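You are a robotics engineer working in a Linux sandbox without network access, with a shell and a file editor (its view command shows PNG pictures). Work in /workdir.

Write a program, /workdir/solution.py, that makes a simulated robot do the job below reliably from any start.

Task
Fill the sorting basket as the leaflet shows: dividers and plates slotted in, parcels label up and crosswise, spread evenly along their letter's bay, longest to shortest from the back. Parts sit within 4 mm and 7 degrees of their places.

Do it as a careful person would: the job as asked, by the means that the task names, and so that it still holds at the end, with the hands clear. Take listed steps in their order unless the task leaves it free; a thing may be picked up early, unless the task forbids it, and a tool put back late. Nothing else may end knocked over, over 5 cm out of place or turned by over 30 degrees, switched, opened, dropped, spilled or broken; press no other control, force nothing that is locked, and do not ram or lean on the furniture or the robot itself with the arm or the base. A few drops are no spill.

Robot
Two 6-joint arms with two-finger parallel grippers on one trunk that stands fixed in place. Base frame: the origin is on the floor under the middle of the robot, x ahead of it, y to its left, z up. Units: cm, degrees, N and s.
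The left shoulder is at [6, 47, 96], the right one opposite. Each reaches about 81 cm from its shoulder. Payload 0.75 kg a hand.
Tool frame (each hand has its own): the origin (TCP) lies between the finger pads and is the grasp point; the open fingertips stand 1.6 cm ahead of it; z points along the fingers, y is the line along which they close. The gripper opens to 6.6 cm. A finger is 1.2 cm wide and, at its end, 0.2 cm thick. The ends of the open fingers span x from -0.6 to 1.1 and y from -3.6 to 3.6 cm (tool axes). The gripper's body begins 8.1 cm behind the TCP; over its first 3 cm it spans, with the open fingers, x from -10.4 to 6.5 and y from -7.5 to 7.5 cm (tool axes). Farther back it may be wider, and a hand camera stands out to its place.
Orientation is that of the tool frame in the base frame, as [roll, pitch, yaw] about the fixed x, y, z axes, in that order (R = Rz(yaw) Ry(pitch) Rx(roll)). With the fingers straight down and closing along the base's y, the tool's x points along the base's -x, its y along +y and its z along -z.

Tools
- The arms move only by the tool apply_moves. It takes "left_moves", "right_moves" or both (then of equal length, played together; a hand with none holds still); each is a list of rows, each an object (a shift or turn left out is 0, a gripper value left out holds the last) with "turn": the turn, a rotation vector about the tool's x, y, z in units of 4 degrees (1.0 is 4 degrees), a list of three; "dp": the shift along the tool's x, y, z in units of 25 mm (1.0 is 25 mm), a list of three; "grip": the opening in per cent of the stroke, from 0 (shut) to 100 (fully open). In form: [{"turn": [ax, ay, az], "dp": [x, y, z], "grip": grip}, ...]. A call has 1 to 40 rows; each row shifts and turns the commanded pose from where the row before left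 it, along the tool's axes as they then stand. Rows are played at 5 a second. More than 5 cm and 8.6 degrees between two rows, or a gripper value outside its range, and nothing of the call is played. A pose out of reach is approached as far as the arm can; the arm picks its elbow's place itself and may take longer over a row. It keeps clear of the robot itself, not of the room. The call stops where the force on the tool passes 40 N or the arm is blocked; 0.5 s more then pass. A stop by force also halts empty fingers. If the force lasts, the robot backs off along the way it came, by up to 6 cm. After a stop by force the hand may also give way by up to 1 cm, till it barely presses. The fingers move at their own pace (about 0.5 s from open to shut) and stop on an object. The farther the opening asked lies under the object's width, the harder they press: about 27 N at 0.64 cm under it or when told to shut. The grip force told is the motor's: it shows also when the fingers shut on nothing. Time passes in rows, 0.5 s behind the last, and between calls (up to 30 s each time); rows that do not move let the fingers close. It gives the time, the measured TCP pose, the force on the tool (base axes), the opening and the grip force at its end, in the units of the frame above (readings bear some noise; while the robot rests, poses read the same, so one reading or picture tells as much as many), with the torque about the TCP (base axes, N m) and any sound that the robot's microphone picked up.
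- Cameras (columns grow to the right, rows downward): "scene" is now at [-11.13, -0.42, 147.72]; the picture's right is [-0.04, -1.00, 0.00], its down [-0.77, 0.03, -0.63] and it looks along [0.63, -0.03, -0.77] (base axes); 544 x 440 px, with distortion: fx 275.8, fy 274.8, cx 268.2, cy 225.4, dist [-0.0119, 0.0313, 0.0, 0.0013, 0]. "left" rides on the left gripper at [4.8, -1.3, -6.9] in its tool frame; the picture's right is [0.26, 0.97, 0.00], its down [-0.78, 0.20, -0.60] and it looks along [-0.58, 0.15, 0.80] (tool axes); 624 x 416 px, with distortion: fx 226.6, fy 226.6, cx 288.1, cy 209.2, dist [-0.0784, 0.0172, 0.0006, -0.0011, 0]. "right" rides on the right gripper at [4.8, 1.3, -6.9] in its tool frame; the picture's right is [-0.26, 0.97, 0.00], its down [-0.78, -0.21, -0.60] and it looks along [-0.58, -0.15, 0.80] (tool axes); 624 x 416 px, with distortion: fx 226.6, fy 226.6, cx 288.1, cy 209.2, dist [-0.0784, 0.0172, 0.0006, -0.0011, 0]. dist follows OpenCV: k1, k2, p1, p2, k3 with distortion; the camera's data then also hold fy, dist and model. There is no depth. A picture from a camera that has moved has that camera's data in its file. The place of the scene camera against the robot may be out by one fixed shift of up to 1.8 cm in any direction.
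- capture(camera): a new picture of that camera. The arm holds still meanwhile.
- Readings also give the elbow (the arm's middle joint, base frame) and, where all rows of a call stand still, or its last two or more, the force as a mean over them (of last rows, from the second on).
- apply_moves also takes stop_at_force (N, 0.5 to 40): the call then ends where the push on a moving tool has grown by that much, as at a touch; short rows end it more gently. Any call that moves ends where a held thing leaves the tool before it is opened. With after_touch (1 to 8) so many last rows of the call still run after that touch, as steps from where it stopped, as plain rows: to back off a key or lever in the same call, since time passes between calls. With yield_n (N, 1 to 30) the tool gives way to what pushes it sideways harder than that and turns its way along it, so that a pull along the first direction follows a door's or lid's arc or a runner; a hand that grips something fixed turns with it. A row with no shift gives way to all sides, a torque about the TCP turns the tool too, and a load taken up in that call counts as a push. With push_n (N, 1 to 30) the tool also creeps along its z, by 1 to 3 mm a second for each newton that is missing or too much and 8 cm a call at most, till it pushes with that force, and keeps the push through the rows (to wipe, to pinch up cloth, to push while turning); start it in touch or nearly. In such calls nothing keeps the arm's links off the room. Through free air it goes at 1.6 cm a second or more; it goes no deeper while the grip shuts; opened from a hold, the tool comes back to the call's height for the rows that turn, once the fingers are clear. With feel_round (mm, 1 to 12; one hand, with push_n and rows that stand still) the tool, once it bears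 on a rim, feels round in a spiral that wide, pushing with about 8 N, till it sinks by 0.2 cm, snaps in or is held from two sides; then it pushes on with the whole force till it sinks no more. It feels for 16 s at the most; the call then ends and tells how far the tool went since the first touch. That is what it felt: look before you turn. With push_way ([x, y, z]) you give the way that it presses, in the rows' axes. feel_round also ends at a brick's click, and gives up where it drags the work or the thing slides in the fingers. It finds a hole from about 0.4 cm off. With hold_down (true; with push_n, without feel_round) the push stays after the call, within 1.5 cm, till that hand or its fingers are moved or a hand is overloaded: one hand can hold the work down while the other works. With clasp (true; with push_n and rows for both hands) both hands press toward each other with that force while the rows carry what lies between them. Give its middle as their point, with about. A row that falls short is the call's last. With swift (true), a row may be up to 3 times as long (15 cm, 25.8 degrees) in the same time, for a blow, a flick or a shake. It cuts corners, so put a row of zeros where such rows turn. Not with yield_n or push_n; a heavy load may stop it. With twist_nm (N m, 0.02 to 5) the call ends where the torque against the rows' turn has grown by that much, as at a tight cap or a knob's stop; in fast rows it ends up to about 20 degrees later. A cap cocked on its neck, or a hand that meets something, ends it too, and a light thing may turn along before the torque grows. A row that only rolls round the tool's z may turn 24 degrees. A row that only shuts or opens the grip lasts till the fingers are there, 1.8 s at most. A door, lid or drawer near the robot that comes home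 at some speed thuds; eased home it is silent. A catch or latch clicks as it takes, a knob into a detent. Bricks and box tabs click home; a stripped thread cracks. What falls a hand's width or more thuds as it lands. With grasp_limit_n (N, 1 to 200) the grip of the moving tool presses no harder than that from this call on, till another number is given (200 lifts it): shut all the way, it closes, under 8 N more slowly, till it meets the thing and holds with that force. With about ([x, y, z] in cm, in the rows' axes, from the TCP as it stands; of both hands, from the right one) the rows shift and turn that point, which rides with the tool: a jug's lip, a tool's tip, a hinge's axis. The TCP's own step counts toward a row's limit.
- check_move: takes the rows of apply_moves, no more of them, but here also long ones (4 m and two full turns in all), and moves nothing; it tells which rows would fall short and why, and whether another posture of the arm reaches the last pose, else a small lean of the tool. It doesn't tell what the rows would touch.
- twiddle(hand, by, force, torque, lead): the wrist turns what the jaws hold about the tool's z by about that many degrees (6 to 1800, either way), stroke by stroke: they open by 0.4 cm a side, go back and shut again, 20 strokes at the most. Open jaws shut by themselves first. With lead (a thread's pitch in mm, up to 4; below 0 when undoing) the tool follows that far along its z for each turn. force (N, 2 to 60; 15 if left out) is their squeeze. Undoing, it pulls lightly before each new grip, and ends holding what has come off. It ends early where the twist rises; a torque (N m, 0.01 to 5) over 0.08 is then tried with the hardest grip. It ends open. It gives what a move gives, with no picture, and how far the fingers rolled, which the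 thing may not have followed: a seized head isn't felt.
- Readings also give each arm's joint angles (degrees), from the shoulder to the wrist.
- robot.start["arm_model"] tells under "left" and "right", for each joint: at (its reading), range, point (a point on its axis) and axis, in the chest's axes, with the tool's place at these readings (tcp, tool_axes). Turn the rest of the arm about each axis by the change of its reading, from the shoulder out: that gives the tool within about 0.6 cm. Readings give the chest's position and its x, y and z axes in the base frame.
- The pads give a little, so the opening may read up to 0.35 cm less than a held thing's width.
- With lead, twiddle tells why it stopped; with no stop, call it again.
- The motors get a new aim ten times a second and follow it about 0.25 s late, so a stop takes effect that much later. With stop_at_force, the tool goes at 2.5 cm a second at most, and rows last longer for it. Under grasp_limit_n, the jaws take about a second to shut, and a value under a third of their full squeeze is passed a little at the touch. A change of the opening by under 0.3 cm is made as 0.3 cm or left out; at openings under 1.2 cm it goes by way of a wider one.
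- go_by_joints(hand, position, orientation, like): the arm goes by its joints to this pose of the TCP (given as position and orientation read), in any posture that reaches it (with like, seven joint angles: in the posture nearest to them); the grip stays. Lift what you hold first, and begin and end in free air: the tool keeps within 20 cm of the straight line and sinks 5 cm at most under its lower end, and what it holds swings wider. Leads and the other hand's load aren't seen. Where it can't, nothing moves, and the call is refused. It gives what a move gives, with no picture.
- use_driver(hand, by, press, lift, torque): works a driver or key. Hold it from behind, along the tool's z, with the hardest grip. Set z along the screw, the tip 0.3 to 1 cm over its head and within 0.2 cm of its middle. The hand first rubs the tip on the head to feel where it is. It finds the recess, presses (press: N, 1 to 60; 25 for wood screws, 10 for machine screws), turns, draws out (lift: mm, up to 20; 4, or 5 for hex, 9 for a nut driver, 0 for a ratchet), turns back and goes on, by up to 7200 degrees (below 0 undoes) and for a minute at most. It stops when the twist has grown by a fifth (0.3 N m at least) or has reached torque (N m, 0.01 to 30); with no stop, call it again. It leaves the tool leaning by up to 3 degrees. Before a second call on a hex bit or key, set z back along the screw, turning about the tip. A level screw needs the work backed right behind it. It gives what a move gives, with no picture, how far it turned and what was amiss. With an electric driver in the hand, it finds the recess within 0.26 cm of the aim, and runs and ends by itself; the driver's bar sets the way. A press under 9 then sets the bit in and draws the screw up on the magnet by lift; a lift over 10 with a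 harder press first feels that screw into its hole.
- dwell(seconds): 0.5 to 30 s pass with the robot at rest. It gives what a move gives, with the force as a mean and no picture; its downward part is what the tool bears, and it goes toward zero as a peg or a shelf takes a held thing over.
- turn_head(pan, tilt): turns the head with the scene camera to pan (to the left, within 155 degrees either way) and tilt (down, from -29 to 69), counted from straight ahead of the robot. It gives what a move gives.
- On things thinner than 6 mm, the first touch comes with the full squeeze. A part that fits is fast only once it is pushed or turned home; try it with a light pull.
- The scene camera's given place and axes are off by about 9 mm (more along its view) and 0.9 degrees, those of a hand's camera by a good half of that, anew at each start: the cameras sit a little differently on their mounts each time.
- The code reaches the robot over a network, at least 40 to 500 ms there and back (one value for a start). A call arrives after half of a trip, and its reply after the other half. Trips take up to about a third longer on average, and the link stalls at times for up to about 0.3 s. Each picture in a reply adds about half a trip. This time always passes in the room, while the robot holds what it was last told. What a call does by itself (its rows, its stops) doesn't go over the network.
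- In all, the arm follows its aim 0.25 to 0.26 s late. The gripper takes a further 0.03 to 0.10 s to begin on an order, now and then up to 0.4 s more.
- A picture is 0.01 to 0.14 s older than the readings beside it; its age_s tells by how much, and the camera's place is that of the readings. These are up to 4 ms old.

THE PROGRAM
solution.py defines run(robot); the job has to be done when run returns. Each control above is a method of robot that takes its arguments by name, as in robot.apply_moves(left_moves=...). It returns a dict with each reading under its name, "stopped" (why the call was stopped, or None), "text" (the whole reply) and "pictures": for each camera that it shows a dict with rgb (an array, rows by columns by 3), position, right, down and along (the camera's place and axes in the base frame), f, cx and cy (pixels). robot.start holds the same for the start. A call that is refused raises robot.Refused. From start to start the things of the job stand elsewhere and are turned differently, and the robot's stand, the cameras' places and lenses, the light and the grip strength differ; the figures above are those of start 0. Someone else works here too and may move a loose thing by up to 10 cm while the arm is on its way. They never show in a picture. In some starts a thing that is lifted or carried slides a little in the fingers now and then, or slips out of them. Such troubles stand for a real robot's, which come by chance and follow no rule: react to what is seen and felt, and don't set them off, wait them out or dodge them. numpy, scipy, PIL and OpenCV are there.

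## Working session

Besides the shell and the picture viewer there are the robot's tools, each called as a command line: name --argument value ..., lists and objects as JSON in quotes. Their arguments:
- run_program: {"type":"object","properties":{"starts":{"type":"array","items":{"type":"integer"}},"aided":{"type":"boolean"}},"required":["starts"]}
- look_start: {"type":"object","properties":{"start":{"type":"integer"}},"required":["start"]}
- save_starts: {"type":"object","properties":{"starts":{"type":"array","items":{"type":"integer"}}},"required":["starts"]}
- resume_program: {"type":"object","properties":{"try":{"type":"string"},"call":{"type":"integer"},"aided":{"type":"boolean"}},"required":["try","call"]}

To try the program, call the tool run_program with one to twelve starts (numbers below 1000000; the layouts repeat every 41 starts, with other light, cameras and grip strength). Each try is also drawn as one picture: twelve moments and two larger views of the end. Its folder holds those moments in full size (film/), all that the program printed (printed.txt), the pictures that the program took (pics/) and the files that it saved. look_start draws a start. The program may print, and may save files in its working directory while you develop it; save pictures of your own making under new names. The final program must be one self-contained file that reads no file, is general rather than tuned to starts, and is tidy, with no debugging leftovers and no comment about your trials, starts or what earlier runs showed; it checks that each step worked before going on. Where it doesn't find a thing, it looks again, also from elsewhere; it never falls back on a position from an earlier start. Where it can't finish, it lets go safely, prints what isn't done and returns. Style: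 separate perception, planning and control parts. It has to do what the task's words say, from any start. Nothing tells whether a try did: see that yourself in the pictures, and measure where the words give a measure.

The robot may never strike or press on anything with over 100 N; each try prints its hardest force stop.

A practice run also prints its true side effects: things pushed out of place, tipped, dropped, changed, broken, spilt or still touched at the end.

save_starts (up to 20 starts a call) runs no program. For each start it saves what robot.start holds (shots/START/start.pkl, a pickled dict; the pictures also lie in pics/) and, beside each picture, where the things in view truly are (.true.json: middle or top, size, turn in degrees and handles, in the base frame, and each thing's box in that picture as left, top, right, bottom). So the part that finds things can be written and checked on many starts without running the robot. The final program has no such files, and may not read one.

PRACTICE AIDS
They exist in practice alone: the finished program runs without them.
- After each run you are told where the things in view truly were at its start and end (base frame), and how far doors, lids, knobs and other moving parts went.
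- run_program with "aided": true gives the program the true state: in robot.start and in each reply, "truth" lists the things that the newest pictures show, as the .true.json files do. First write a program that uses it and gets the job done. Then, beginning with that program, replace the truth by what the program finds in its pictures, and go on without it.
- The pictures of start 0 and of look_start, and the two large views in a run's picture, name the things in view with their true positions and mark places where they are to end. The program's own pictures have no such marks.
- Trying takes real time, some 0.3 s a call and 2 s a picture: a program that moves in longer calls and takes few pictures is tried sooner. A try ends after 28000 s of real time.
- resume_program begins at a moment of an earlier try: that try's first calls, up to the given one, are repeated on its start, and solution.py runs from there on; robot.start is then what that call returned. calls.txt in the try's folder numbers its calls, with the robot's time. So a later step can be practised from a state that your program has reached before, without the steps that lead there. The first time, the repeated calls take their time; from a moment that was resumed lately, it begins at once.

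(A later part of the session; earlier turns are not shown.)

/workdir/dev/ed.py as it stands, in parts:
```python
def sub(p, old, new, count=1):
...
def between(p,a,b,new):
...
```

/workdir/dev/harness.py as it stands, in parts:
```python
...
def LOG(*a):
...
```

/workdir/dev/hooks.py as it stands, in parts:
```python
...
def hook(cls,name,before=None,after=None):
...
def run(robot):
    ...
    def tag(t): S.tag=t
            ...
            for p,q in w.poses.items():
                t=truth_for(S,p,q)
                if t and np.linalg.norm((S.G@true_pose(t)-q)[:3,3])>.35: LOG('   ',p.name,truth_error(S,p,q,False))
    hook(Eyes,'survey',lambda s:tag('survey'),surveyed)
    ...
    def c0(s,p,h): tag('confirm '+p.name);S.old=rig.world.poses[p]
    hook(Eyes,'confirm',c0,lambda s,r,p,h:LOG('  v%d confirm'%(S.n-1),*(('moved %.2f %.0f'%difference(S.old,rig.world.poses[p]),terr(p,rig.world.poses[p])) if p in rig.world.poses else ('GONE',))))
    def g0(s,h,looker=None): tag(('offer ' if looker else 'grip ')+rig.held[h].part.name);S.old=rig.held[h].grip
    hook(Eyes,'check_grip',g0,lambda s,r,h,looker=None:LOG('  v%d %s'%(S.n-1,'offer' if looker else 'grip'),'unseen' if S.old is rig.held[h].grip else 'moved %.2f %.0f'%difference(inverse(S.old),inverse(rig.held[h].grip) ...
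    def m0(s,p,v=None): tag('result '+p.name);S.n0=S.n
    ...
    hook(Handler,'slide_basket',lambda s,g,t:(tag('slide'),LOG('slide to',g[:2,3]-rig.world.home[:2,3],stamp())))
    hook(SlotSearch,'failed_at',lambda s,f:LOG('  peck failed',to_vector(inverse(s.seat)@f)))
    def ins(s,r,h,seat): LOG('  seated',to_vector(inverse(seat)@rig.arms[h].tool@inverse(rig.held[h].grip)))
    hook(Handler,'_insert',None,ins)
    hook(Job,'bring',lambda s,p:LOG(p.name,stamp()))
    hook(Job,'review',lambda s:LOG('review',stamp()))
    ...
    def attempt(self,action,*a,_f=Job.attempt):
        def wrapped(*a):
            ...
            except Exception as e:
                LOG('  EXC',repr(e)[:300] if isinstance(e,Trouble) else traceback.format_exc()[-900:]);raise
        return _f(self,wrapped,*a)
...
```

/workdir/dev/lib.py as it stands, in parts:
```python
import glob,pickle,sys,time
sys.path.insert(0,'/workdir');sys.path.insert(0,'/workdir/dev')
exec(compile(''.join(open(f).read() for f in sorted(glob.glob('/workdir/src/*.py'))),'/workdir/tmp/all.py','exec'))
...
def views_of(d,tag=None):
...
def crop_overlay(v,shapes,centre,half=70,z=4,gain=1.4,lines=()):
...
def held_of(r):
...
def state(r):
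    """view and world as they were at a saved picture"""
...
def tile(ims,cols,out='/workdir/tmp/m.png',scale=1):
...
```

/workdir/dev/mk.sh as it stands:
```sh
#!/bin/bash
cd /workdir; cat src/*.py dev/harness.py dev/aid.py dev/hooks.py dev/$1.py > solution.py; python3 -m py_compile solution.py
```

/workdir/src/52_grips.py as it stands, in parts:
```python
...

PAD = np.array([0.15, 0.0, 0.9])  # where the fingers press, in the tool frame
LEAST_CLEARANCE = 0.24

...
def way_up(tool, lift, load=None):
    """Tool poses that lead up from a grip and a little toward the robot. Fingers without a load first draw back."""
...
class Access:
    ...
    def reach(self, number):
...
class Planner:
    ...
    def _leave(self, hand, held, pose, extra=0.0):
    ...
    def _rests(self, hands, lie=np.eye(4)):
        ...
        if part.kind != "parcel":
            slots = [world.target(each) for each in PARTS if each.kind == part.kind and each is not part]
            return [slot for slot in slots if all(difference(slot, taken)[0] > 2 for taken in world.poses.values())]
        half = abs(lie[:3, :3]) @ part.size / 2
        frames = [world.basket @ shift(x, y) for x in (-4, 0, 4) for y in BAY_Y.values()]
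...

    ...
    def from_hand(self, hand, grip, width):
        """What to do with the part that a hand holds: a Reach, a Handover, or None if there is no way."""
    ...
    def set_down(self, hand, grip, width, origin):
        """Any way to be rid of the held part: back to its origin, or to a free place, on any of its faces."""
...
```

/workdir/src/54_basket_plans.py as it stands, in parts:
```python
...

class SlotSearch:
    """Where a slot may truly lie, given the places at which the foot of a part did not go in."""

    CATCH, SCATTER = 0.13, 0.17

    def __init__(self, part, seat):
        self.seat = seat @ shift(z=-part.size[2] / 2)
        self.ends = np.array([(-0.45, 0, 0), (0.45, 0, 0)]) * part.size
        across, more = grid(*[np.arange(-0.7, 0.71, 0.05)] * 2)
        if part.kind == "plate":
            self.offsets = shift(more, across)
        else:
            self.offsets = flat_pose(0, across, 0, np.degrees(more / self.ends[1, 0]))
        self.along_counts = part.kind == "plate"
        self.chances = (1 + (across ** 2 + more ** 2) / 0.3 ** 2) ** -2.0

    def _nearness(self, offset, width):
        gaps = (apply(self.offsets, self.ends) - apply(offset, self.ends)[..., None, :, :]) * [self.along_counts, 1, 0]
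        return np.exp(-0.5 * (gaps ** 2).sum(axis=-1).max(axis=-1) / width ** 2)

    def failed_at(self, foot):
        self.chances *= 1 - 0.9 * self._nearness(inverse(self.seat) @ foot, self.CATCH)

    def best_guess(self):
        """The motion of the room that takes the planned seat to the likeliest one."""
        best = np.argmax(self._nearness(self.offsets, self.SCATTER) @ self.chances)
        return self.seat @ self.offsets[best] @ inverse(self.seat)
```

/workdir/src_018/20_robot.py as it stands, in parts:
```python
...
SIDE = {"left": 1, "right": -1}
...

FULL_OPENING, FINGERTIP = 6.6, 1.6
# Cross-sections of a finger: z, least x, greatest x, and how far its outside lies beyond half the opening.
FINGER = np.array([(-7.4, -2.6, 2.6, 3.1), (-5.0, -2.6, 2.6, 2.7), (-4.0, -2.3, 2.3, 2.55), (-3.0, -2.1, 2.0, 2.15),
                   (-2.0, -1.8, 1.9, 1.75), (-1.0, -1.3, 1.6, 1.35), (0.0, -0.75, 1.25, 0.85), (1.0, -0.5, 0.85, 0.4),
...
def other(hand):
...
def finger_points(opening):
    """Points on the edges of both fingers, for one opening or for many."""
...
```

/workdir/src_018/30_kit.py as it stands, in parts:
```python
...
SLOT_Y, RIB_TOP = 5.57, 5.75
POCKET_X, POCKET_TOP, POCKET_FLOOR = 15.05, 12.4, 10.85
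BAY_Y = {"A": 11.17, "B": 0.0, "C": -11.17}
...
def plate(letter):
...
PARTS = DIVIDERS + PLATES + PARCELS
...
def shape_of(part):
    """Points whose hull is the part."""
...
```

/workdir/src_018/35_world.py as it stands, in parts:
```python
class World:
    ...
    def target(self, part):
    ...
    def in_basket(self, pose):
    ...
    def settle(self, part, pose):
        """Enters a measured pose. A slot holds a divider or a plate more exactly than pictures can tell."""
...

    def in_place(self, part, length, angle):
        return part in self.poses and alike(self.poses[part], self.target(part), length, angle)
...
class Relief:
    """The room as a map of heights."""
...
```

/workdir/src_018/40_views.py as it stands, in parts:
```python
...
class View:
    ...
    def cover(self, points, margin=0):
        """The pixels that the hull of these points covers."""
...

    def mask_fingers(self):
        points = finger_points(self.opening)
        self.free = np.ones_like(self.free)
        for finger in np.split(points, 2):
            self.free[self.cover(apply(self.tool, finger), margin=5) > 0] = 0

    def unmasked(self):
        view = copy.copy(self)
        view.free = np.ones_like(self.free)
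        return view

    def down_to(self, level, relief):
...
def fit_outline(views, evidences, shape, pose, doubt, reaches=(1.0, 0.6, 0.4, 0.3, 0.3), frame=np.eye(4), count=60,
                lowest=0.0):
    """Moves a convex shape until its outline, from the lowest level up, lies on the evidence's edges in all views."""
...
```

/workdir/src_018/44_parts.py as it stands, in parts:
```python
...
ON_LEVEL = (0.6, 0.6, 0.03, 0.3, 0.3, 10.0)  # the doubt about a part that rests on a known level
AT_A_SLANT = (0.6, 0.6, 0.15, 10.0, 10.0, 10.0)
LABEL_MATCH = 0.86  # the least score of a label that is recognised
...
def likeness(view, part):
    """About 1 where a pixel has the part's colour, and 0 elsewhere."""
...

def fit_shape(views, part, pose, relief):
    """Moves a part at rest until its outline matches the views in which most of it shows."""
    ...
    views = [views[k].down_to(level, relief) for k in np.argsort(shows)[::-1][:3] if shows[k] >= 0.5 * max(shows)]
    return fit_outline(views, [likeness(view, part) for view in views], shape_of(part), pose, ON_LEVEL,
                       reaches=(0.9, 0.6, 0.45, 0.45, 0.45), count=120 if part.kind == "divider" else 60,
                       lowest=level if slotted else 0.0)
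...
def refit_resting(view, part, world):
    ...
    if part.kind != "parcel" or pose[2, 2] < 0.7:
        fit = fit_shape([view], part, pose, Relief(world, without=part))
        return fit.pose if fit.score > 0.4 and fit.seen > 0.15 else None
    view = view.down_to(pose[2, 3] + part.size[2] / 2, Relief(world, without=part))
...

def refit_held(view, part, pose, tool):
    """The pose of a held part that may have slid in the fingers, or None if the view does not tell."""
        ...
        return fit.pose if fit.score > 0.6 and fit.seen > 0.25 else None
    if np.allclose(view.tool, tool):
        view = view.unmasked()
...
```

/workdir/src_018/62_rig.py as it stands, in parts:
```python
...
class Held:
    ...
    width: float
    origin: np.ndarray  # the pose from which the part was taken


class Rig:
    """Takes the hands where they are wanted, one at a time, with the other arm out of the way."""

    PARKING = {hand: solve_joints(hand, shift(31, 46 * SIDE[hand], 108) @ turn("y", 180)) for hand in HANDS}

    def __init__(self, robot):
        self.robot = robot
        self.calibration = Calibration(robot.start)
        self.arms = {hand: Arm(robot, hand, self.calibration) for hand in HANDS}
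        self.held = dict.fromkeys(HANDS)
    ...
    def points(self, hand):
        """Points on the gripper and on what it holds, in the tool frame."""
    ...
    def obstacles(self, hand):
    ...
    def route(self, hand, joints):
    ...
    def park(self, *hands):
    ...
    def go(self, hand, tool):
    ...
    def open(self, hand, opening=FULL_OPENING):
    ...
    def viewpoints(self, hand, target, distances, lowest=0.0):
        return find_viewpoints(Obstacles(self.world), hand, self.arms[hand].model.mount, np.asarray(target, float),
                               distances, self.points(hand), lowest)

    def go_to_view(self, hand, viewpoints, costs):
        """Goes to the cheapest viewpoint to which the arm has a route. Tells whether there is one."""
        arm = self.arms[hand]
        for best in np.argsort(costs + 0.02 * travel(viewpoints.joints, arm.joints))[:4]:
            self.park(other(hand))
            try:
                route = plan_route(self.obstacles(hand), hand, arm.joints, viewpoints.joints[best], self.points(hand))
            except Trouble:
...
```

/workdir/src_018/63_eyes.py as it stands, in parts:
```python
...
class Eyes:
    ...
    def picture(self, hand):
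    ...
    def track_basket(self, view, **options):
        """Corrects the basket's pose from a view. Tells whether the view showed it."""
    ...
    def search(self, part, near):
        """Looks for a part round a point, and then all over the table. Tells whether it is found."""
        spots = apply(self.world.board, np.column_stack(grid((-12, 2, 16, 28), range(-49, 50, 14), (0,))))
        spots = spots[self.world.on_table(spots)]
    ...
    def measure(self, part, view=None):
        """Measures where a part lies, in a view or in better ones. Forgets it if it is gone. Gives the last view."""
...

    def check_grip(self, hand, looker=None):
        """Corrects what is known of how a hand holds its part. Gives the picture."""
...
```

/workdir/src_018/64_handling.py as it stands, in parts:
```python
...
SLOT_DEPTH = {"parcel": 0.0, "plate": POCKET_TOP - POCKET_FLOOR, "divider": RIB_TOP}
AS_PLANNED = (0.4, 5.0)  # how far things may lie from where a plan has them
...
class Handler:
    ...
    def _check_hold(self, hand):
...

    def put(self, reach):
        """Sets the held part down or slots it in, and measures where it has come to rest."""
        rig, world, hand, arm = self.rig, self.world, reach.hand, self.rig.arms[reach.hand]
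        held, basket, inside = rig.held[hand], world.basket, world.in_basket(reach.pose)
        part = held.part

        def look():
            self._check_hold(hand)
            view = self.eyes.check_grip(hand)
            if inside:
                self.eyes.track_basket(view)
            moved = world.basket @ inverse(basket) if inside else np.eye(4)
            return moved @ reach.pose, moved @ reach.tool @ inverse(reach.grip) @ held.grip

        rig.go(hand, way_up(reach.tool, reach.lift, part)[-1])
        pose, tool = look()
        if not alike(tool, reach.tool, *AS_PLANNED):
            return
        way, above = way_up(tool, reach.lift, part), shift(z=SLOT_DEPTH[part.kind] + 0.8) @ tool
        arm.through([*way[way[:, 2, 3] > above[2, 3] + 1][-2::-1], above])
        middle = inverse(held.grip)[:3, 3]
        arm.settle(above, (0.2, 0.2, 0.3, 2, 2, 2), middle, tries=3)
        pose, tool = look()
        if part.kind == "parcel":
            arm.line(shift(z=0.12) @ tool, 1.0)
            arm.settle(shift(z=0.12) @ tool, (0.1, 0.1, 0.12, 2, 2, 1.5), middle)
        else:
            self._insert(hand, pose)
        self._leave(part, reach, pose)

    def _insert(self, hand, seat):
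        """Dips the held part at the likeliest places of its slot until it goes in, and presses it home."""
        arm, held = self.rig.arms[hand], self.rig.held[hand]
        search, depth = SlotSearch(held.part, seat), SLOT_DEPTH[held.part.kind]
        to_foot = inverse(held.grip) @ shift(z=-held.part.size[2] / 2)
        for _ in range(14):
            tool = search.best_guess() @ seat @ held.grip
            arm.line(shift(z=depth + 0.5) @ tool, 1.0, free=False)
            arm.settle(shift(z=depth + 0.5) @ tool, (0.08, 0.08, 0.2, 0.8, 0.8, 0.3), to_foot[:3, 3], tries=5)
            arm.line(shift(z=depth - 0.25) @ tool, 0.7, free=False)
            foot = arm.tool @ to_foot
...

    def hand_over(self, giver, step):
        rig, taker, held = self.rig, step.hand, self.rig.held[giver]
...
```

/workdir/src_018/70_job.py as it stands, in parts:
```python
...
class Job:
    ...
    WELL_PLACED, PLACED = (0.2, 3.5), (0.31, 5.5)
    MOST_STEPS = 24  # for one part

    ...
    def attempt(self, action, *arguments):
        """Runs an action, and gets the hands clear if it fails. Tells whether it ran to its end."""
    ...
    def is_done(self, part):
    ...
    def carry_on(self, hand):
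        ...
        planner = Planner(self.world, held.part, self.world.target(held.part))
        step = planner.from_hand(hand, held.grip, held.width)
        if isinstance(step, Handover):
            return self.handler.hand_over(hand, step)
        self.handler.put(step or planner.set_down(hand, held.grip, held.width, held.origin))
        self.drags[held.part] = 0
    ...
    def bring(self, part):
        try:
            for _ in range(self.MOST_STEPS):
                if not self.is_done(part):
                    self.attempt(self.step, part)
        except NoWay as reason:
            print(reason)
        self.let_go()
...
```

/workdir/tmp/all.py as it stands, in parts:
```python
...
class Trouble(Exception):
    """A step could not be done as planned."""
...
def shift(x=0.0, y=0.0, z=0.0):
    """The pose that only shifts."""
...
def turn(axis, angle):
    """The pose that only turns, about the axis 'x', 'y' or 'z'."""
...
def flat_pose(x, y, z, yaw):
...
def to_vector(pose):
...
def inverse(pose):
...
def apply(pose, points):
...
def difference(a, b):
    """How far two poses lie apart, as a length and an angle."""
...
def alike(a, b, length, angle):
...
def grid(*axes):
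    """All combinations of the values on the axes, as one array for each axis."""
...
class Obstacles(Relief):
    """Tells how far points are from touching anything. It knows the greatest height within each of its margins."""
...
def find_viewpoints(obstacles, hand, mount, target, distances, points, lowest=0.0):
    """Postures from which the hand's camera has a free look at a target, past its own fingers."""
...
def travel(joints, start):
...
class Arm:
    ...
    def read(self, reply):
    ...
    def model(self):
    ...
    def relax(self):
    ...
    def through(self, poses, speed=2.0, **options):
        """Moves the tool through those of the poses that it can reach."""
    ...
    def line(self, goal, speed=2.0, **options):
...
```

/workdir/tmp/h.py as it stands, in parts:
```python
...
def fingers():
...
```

```bash
cd /workdir && cat > tmp/e1.py <<'E'
import sys;sys.path.insert(0,'/workdir/dev')
from ed import *
sub('src/30_kit.py','POCKET_X, POCKET_TOP, POCKET_FLOOR = 15.05,','POCKET_X, POCKET_TOP, POCKET_FLOOR = 15.1,')
p='src/40_views.py'
between(p,'    def mask_fingers(self):','    def unmasked','''    def mask_fingers(self):
        self.free = self.unmasked().past_fingers(self.tool, self.opening, margin=5).free

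    def past_fingers(self, tool, opening, margin):
        """This view without the pixels that the fingers of a tool cover."""
        view = copy.copy(self)
        for finger in np.split(finger_points(opening), 2):
            view.free = view.free & (1 - self.cover(apply(tool, finger), margin))
        return view

''')
p='src/44_parts.py'
sub(p,'''AT_A_SLANT =''','''IN_A_SLOT = (0.2, 0.2, 0.03, 0.3, 0.3, 1.0)
AT_A_SLANT =''')
sub(p,'def fit_shape(views, part, pose, relief):','def fit_shape(views, part, pose, relief, doubt=ON_LEVEL):')
sub(p,'shape_of(part), pose, ON_LEVEL,\n','shape_of(part), pose, doubt,\n')
sub(p,'''        fit = fit_shape([view], part, pose, Relief(world, without=part))
''','''        fit = fit_shape([view], part, pose, Relief(world, without=part), IN_A_SLOT if pose[2, 2] > 0.7 else ON_LEVEL)
''')
between(p,'def refit_held','    if np.allclose(view.tool','''def refit_held_plate(view, plate, pose, tool, opening, lowest):
    """The pose of a plate that the other hand holds, or None. It swings about the line between the fingers."""
    view, pad = view.past_fingers(tool, opening, margin=2), tool @ shift(*PAD)
    wobble = 3.0 if opening > 1 else 1.0  # a plate that is held by its edges may also stand askew
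    evidence, shape = likeness(view, plate), apply(inverse(pad) @ pose, shape_of(plate))
    fits = [fit_outline([view], [evidence], shape, pad @ turn("y", swing), (0.2, 0.2, 0.2, wobble, 6.0, wobble),
                        (0.7, 0.5, 0.4, 0.3, 0.3, 0.3), tool, count=80, lowest=lowest) for swing in (0, 12, -12)]
    best = max(fits, key=lambda fit: fit.score - 0.05 * difference(fit.pose, pad)[0]
               - 0.005 * difference(fit.pose, pad)[1])
    return best.pose @ inverse(pad) @ pose if best.score > 0.7 and best.seen > 0.3 else None


def refit_held_parcel(view, part, pose, tool):
    """The pose of a held parcel that may have slid in the fingers, or None if the view does not tell."""
    doubt, loose = (0.5, 0.25, 0.5, 0.3, 0.3, 1.0), (0.5, 0.25, 0.5, 1.0, 10.0, 1.0)
''')
sub('src/52_grips.py','PAD = np.array([0.15, 0.0, 0.9])  # where the fingers press, in the tool frame\n','')
sub('src/20_robot.py','''FULL_OPENING, FINGERTIP = 6.6, 1.6
''','''FULL_OPENING, FINGERTIP = 6.6, 1.6
PAD = np.array([0.15, 0.0, 0.9])  # where the fingers press, in the tool frame
''')
p='src/62_rig.py'
sub(p,'''    origin: np.ndarray  # the pose from which the part was taken
''','''    origin: np.ndarray  # the pose from which the part was taken

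    def __post_init__(self):
        self.first_grip = self.grip

    @property
    def final_grip(self):
        """The grip once the part is in place. A slot swings a plate back a little about the line between the fingers."""
        give = 0.0 if self.part.kind != "plate" else 10.0 if self.width > 1 else 3.0
        swing = to_vector(inverse(self.grip) @ self.first_grip)[4]
        return self.grip @ shift(*PAD) @ turn("y", np.clip(swing, -give, give)) @ shift(*-PAD)
''')
sub(p,'''        return find_viewpoints(Obstacles(self.world), hand, self.arms[hand].model.mount, np.asarray(target, float),
                               distances, self.points(hand), lowest)
''','''        obstacles = self.obstacles(hand) if self.held[other(hand)] else Obstacles(self.world)
        return find_viewpoints(obstacles, hand, self.arms[hand].model.mount, np.asarray(target, float), distances,
                               self.points(hand), lowest)
''')
sub(p,'''        """Goes to the cheapest viewpoint to which the arm has a route. Tells whether there is one."""
        arm = self.arms[hand]
        for best in np.argsort(costs + 0.02 * travel(viewpoints.joints, arm.joints))[:4]:
            self.park(other(hand))
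''','''        """Goes to the cheapest viewpoint to which the arm has a route. Tells whether there is one."""
        arm = self.arms[hand]
        for best in np.argsort(costs + 0.02 * travel(viewpoints.joints, arm.joints))[:min(np.isfinite(costs).sum(), 4)]:
            if not self.held[other(hand)]:
                self.park(other(hand))
''')
p='src/63_eyes.py'
between(p,'    def check_grip(self',None,'''    def watch(self, hand):
        """Brings the free hand's camera to see the face, an edge and the foot of a held plate. Tells whether it did."""
        looker, held = other(hand), self.rig.held[hand]
        pose = self.rig.arms[hand].tool @ inverse(held.grip)
        self.rig.open(looker)
        options = self.rig.viewpoints(looker, (pose @ shift(z=-2.0))[:3, 3], (20, 24, 29))
        costs = 0.15 * options.distance + 10 * ((abs(options.sight @ pose[:3, :3]) - 0.57) ** 2).sum(axis=1)
        costs[options.sight[:, 1] * SIDE[looker] > -0.25] = np.inf
        return self.rig.go_to_view(looker, options, costs + 2.0 * (options.sight[:, 0] < 0))

    def held_pose(self, view, hand, lowest=0.0):
        """Where a view shows the part that a hand holds, or None. A plate has to be seen from the other hand."""
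        held, arm = self.rig.held[hand], self.rig.arms[hand]
        pose = arm.tool @ inverse(held.grip)
        if held.part.kind == "parcel":
            return refit_held_parcel(view, held.part, pose, arm.tool)
        if held.part.kind == "plate" and view.hand != hand:
            return refit_held_plate(view, held.part, pose, arm.tool, arm.opening, lowest)
        return None

    def check_grip(self, hand, looker=None):
        """Corrects what is known of how a hand holds its part. Gives the picture."""
        view = self.picture(looker or hand)
        pose = self.held_pose(view, hand)
        if pose is not None:
            self.rig.held[hand].grip = inverse(pose) @ self.rig.arms[hand].tool
        return view


''')
sub(p,'''        spots = apply(self.world.board, np.column_stack(grid((-12, 2''','''        if part.kind != "parcel" and self.world.in_basket(shift(*near)) and self.world.is_vacant(self.world.target(part)):
            self.world.poses[part] = self.world.target(part)
            self.measure(part)
            if part in self.world.poses:
                return True
        spots = apply(self.world.board, np.column_stack(grid((-12, 2''')
sub('src/35_world.py','''    def in_place(self''','''    def is_vacant(self, slot):
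        return all(difference(slot, taken)[0] > 2 for taken in self.poses.values())

    def in_place(self''')
sub('src/52_grips.py','''            slots = [world.target(each) for each in PARTS if each.kind == part.kind and each is not part]
            return [slot for slot in slots if all(difference(slot, taken)[0] > 2 for taken in world.poses.values())]
''','''            slots = [world.target(each) for each in PARTS if each.kind == part.kind and each is not part]
            return list(filter(world.is_vacant, slots))
''')
p='src/64_handling.py'
between(p,'    def put(self, reach):','    def hand_over','''    def put(self, reach):
        """Sets the held part down or slots it in, and measures where it has come to rest."""
        rig, world, hand, arm = self.rig, self.world, reach.hand, self.rig.arms[reach.hand]
        held, basket, inside = rig.held[hand], world.basket, world.in_basket(reach.pose)
        part = held.part

        def look(looker):
            """Gives the part's place and the tool's pose for it, as they now are."""
            self._check_hold(hand)
            view = self.eyes.check_grip(hand, looker)
            if inside:
                self.eyes.track_basket(view)
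            moved = world.basket @ inverse(basket) if inside else np.eye(4)
            return moved @ reach.pose, moved @ reach.tool @ inverse(reach.grip) @ held.final_grip

        rig.go(hand, way_up(reach.tool, reach.lift, part)[-1])
        pose, tool = look(hand)
        if not alike(tool, reach.tool, *AS_PLANNED):
            return
        way, above = way_up(tool, reach.lift, part), shift(z=SLOT_DEPTH[part.kind] + 0.8) @ tool
        arm.through([*way[way[:, 2, 3] > above[2, 3] + 1][-2::-1], above])
        middle = inverse(held.grip)[:3, 3]
        arm.settle(above, (0.2, 0.2, 0.3, 2, 2, 2), middle, tries=3)
        if part.kind == "parcel":
            pose, tool = look(hand)
            arm.line(shift(z=0.12) @ tool, 1.0)
            arm.settle(shift(z=0.12) @ tool, (0.1, 0.1, 0.12, 2, 2, 1.5), middle)
        else:
            looker = other(hand) if part.kind == "plate" and self.eyes.watch(hand) else hand
            pose = self._insert(reach, looker, look)
            rig.park(other(hand))
        self._leave(part, reach, pose)

    def _insert(self, reach, looker, look):
        """Dips the held part at the likeliest places of its slot until it goes in. Gives the slot's pose."""
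        arm, held = self.rig.arms[reach.hand], self.rig.held[reach.hand]
        search, depth = SlotSearch(held.part), SLOT_DEPTH[held.part.kind]
        for _ in range(12):
            seat, tool = look(looker)
            if not alike(tool, reach.tool, 1.0, 7.0):
                raise Trouble(f"the {held.part.name} has turned in the fingers")
            aim = seat @ search.best_guess()
            tool, to_foot = aim @ held.final_grip, inverse(held.grip) @ search.foot
            entry = shift(*(aim @ search.foot - tool @ to_foot)[:3, 3]) @ tool
            arm.line(shift(z=depth + 0.5) @ entry, 1.0, free=False)
            arm.settle(shift(z=depth + 0.5) @ entry, (0.08, 0.08, 0.2, 0.8, 0.8, 0.5), to_foot[:3, 3], tries=5)
            arm.line(shift(z=depth - 0.2) @ entry, 0.7, free=False)
            met = inverse(seat) @ arm.tool @ to_foot
            arm.line(shift(z=depth - 0.85) @ entry, 0.7, free=False)
            if (arm.tool - entry)[2, 3] < depth - 0.45:
                arm.line(shift(z=-0.25) @ tool, 0.8, free=False)
                if (arm.tool - tool)[2, 3] < 0.25 * depth and self._is_seated(reach.hand, looker, seat):
                    return seat
            search.failed_at(met)
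            arm.line(shift(z=depth + 0.7) @ entry, 1.0, free=False)
        raise Trouble(f"the {held.part.name} does not go in")

    def _is_seated(self, hand, looker, seat):
        """Whether a part that has gone down is in its slot, rather than beside it."""
        arm, held = self.rig.arms[hand], self.rig.held[hand]
        arm.relax()
        if looker == hand:
            return True
        pose = self.eyes.held_pose(self.eyes.picture(looker), hand, lowest=seat[2, 3] - 0.8)
        pose = arm.tool @ inverse(held.final_grip) if pose is None else pose
        return (abs(apply(inverse(seat) @ pose, [(0, 0, -1.2)])[0, :2]) < 0.42).all()

''')
p='src/54_basket_plans.py'
between(p,'class SlotSearch',None,'''class SlotSearch:
    """Where a slot may truly lie, given the places at which the foot of a part did not go in. All in the slot's frame."""

    CATCH, SCATTER = 0.13, 0.17

    def __init__(self, part):
        self.foot = shift(z=-part.size[2] / 2)
        self.ends = np.array([(-0.45, 0, 0), (0.45, 0, 0)]) * part.size
        across, more = grid(*[np.arange(-0.6, 0.61, 0.05)] * 2)
        if part.kind == "plate":
            self.offsets = shift(more, across)
        else:
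            self.offsets = flat_pose(0, across, 0, np.degrees(more / self.ends[1, 0]))
        self.along_counts = part.kind == "plate"
        self.chances = (1 + (across ** 2 + more ** 2) / 0.3 ** 2) ** -2.5

    def _nearness(self, offset, width):
        gaps = (apply(self.offsets, self.ends) - apply(offset, self.ends)[..., None, :, :]) * [self.along_counts, 1, 0]
        return np.exp(-0.5 * (gaps ** 2).sum(axis=-1).max(axis=-1) / width ** 2)

    def failed_at(self, foot):
        self.chances *= 1 - 0.85 * self._nearness(foot, self.CATCH)

    def best_guess(self):
        """The likeliest pose of the slot."""
        return self.offsets[np.argmax(self._nearness(self.offsets, self.SCATTER) @ self.chances)]


''')
p='src/70_job.py'
sub(p,'planner.from_hand(hand, held.grip, held.width)','planner.from_hand(hand, held.final_grip, held.width)')
sub(p,'planner.set_down(hand, held.grip,','planner.set_down(hand, held.final_grip,',0)
sub(p,'''    MOST_STEPS = 24  # for one part''','''    MOST_STEPS, MOST_TROUBLES = 24, 5  # for one part at a time''')
sub(p,'''        try:
            for _ in range(self.MOST_STEPS):
                if not self.is_done(part):
                    self.attempt(self.step, part)
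''','''        troubles = 0
        try:
            for _ in range(self.MOST_STEPS):
                if not self.is_done(part) and troubles < self.MOST_TROUBLES:
                    troubles += not self.attempt(self.step, part)
''')
p='dev/hooks.py'
sub(p,"LOG('  peck failed',to_vector(inverse(s.seat)@f))","LOG('  peck failed',to_vector(inverse(s.foot)@f))")
between(p,"    def ins(s,r,h,seat)","    hook(Job,'bring'","""    def ins(s,r,h,looker,seat): LOG('  seated' if r else '  NOT SEATED',to_vector(inverse(seat)@rig.arms[h].tool@inverse(rig.held[h].final_grip)),looker)
    hook(Handler,'_is_seated',None,ins)
    hook(Eyes,'watch',None,lambda s,r,h:r or LOG('  NO WATCH'))
""")
sub(p,"tag(('offer ' if looker else 'grip ')","tag(('offer ' if looker not in (None,h) else 'grip ')")
sub(p,"'offer' if looker else 'grip')","'offer' if looker not in (None,h) else 'grip')")
sub(p,"LOG('  EXC',repr(e)[:300] if isinstance(e,Trouble)","LOG('  EXC',repr(e)[:300] if isinstance(e,(Trouble,NoWay))")
E
python3 tmp/e1.py; grep -n "mask_fingers\|refit_held\|^def difference" -A3 src/1*.py src/42*.py | head -30; cat > tmp/pt.py <<'E'
exec(open('/workdir/dev/lib.py').read())
ims=[]
for d in sorted(glob.glob('/workdir/runs/01[678]_start*')):
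    for l in open(d+'/log.txt'):
        pass
    for r in views_of(d,'offer plate'):
        v,w=state(r);h,p,pose=held_of(r);t0=time.time()
        q=refit_held_plate(v,p,pose,r['tools'][h],r['opening'][h],0)
        ok=q is not None
        for sw in (10,-17):
            pad=r['tools'][h]@shift(*PAD);q2=refit_held_plate(v,p,pad@turn('y',sw)@shift(.1,-.1,.1)@inverse(pad)@pose,r['tools'][h],r['opening'][h],0)
            print(d[-10:],r['n'],to_vector(inverse(pose)@q) if ok else None,sw,to_vector(inverse(q)@q2) if ok and q2 is not None else None)
        ims.append(crop_overlay(v,[(apply(q if ok else pose,shape_of(p)),(0,255,255))],pose[:3,3],60,3))
tile(ims[:8],4)
E
python3 tmp/pt.py
```

```text
src/10_geometry.py:96:def difference(a, b):
src/10_geometry.py-97-    """How far two poses lie apart, as a length and an angle."""
src/10_geometry.py-98-    vector = to_vector(inverse(a) @ b)
src/10_geometry.py-99-    return np.linalg.norm(vector[:3]), np.linalg.norm(vector[3:])
--
src/42_basket.py:180:        view.mask_fingers()
src/42_basket.py-181-        return view
src/42_basket.py-182-
src/42_basket.py-183-    def new_basket_place(self, guess):
016_start0 99 None 10 None
016_start0 99 None -17 None
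016_start7 41 [ 0.    0.14 -0.07  0.26 -1.38  0.41] 10 [ 0.02  0.01 -0.07 -0.09  2.51  0.12]
016_start7 41 [ 0.    0.14 -0.07  0.26 -1.38  0.41] -17 [-0.02  0.01 -0.07 -0.09  4.43  0.09]
017_start0 62 [-0.02 -0.02  0.06 -0.29  1.48 -0.56] 10 [  0.22   0.05  -0.37   0.04 -11.17   0.  ]
017_start0 62 [-0.02 -0.02  0.06 -0.29  1.48 -0.56] -17 [-0.25 -0.03 -0.01 -0.13 13.07  0.22]
017_start4 105 [ 0.03 -0.18 -0.02  0.02 -0.65  0.75] 10 [-0.38 -0.02  0.26  0.13  9.79  0.06]
017_start4 105 [ 0.03 -0.18 -0.02  0.02 -0.65  0.75] -17 [  0.38   0.01  -0.14   0.17 -16.46  -0.18]
18_start10 131 [ 0.05 -0.21 -0.    0.05 -0.55  0.67] 10 [-0.04 -0.01 -0.06  0.08 -2.63 -0.05]
18_start10 131 [ 0.05 -0.21 -0.    0.05 -0.55  0.67] -17 [  0.36   0.01  -0.29   0.1  -16.74  -0.13]
018_start2 53 None 10 None
018_start2 53 None -17 None
018_start2 63 None 10 None
018_start2 63 None -17 None
18_start26 51 None 10 None
18_start26 51 None -17 None
```

```bash
cd /workdir && wc -l src/*.py && cat tmp/pt.py
```

```text
   134 src/10_geometry.py
   148 src/20_robot.py
   130 src/30_kit.py
   111 src/35_world.py
   183 src/40_views.py
   247 src/42_basket.py
   301 src/44_parts.py
    75 src/50_routes.py
   390 src/52_grips.py
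    86 src/54_basket_plans.py
   174 src/60_arm.py
    96 src/62_rig.py
   224 src/63_eyes.py
   260 src/64_handling.py
   161 src/70_job.py
  2720 total
exec(open('/workdir/dev/lib.py').read())
ims=[]
for d in sorted(glob.glob('/workdir/runs/01[678]_start*')):
    for l in open(d+'/log.txt'):
        pass
    for r in views_of(d,'offer plate'):
        v,w=state(r);h,p,pose=held_of(r);t0=time.time()
        q=refit_held_plate(v,p,pose,r['tools'][h],r['opening'][h],0)
        ok=q is not None
        for sw in (10,-17):
            pad=r['tools'][h]@shift(*PAD);q2=refit_held_plate(v,p,pad@turn('y',sw)@shift(.1,-.1,.1)@inverse(pad)@pose,r['tools'][h],r['opening'][h],0)
            print(d[-10:],r['n'],to_vector(inverse(pose)@q) if ok else None,sw,to_vector(inverse(q)@q2) if ok and q2 is not None else None)
        ims.append(crop_overlay(v,[(apply(q if ok else pose,shape_of(p)),(0,255,255))],pose[:3,3],60,3))
tile(ims[:8],4)
```

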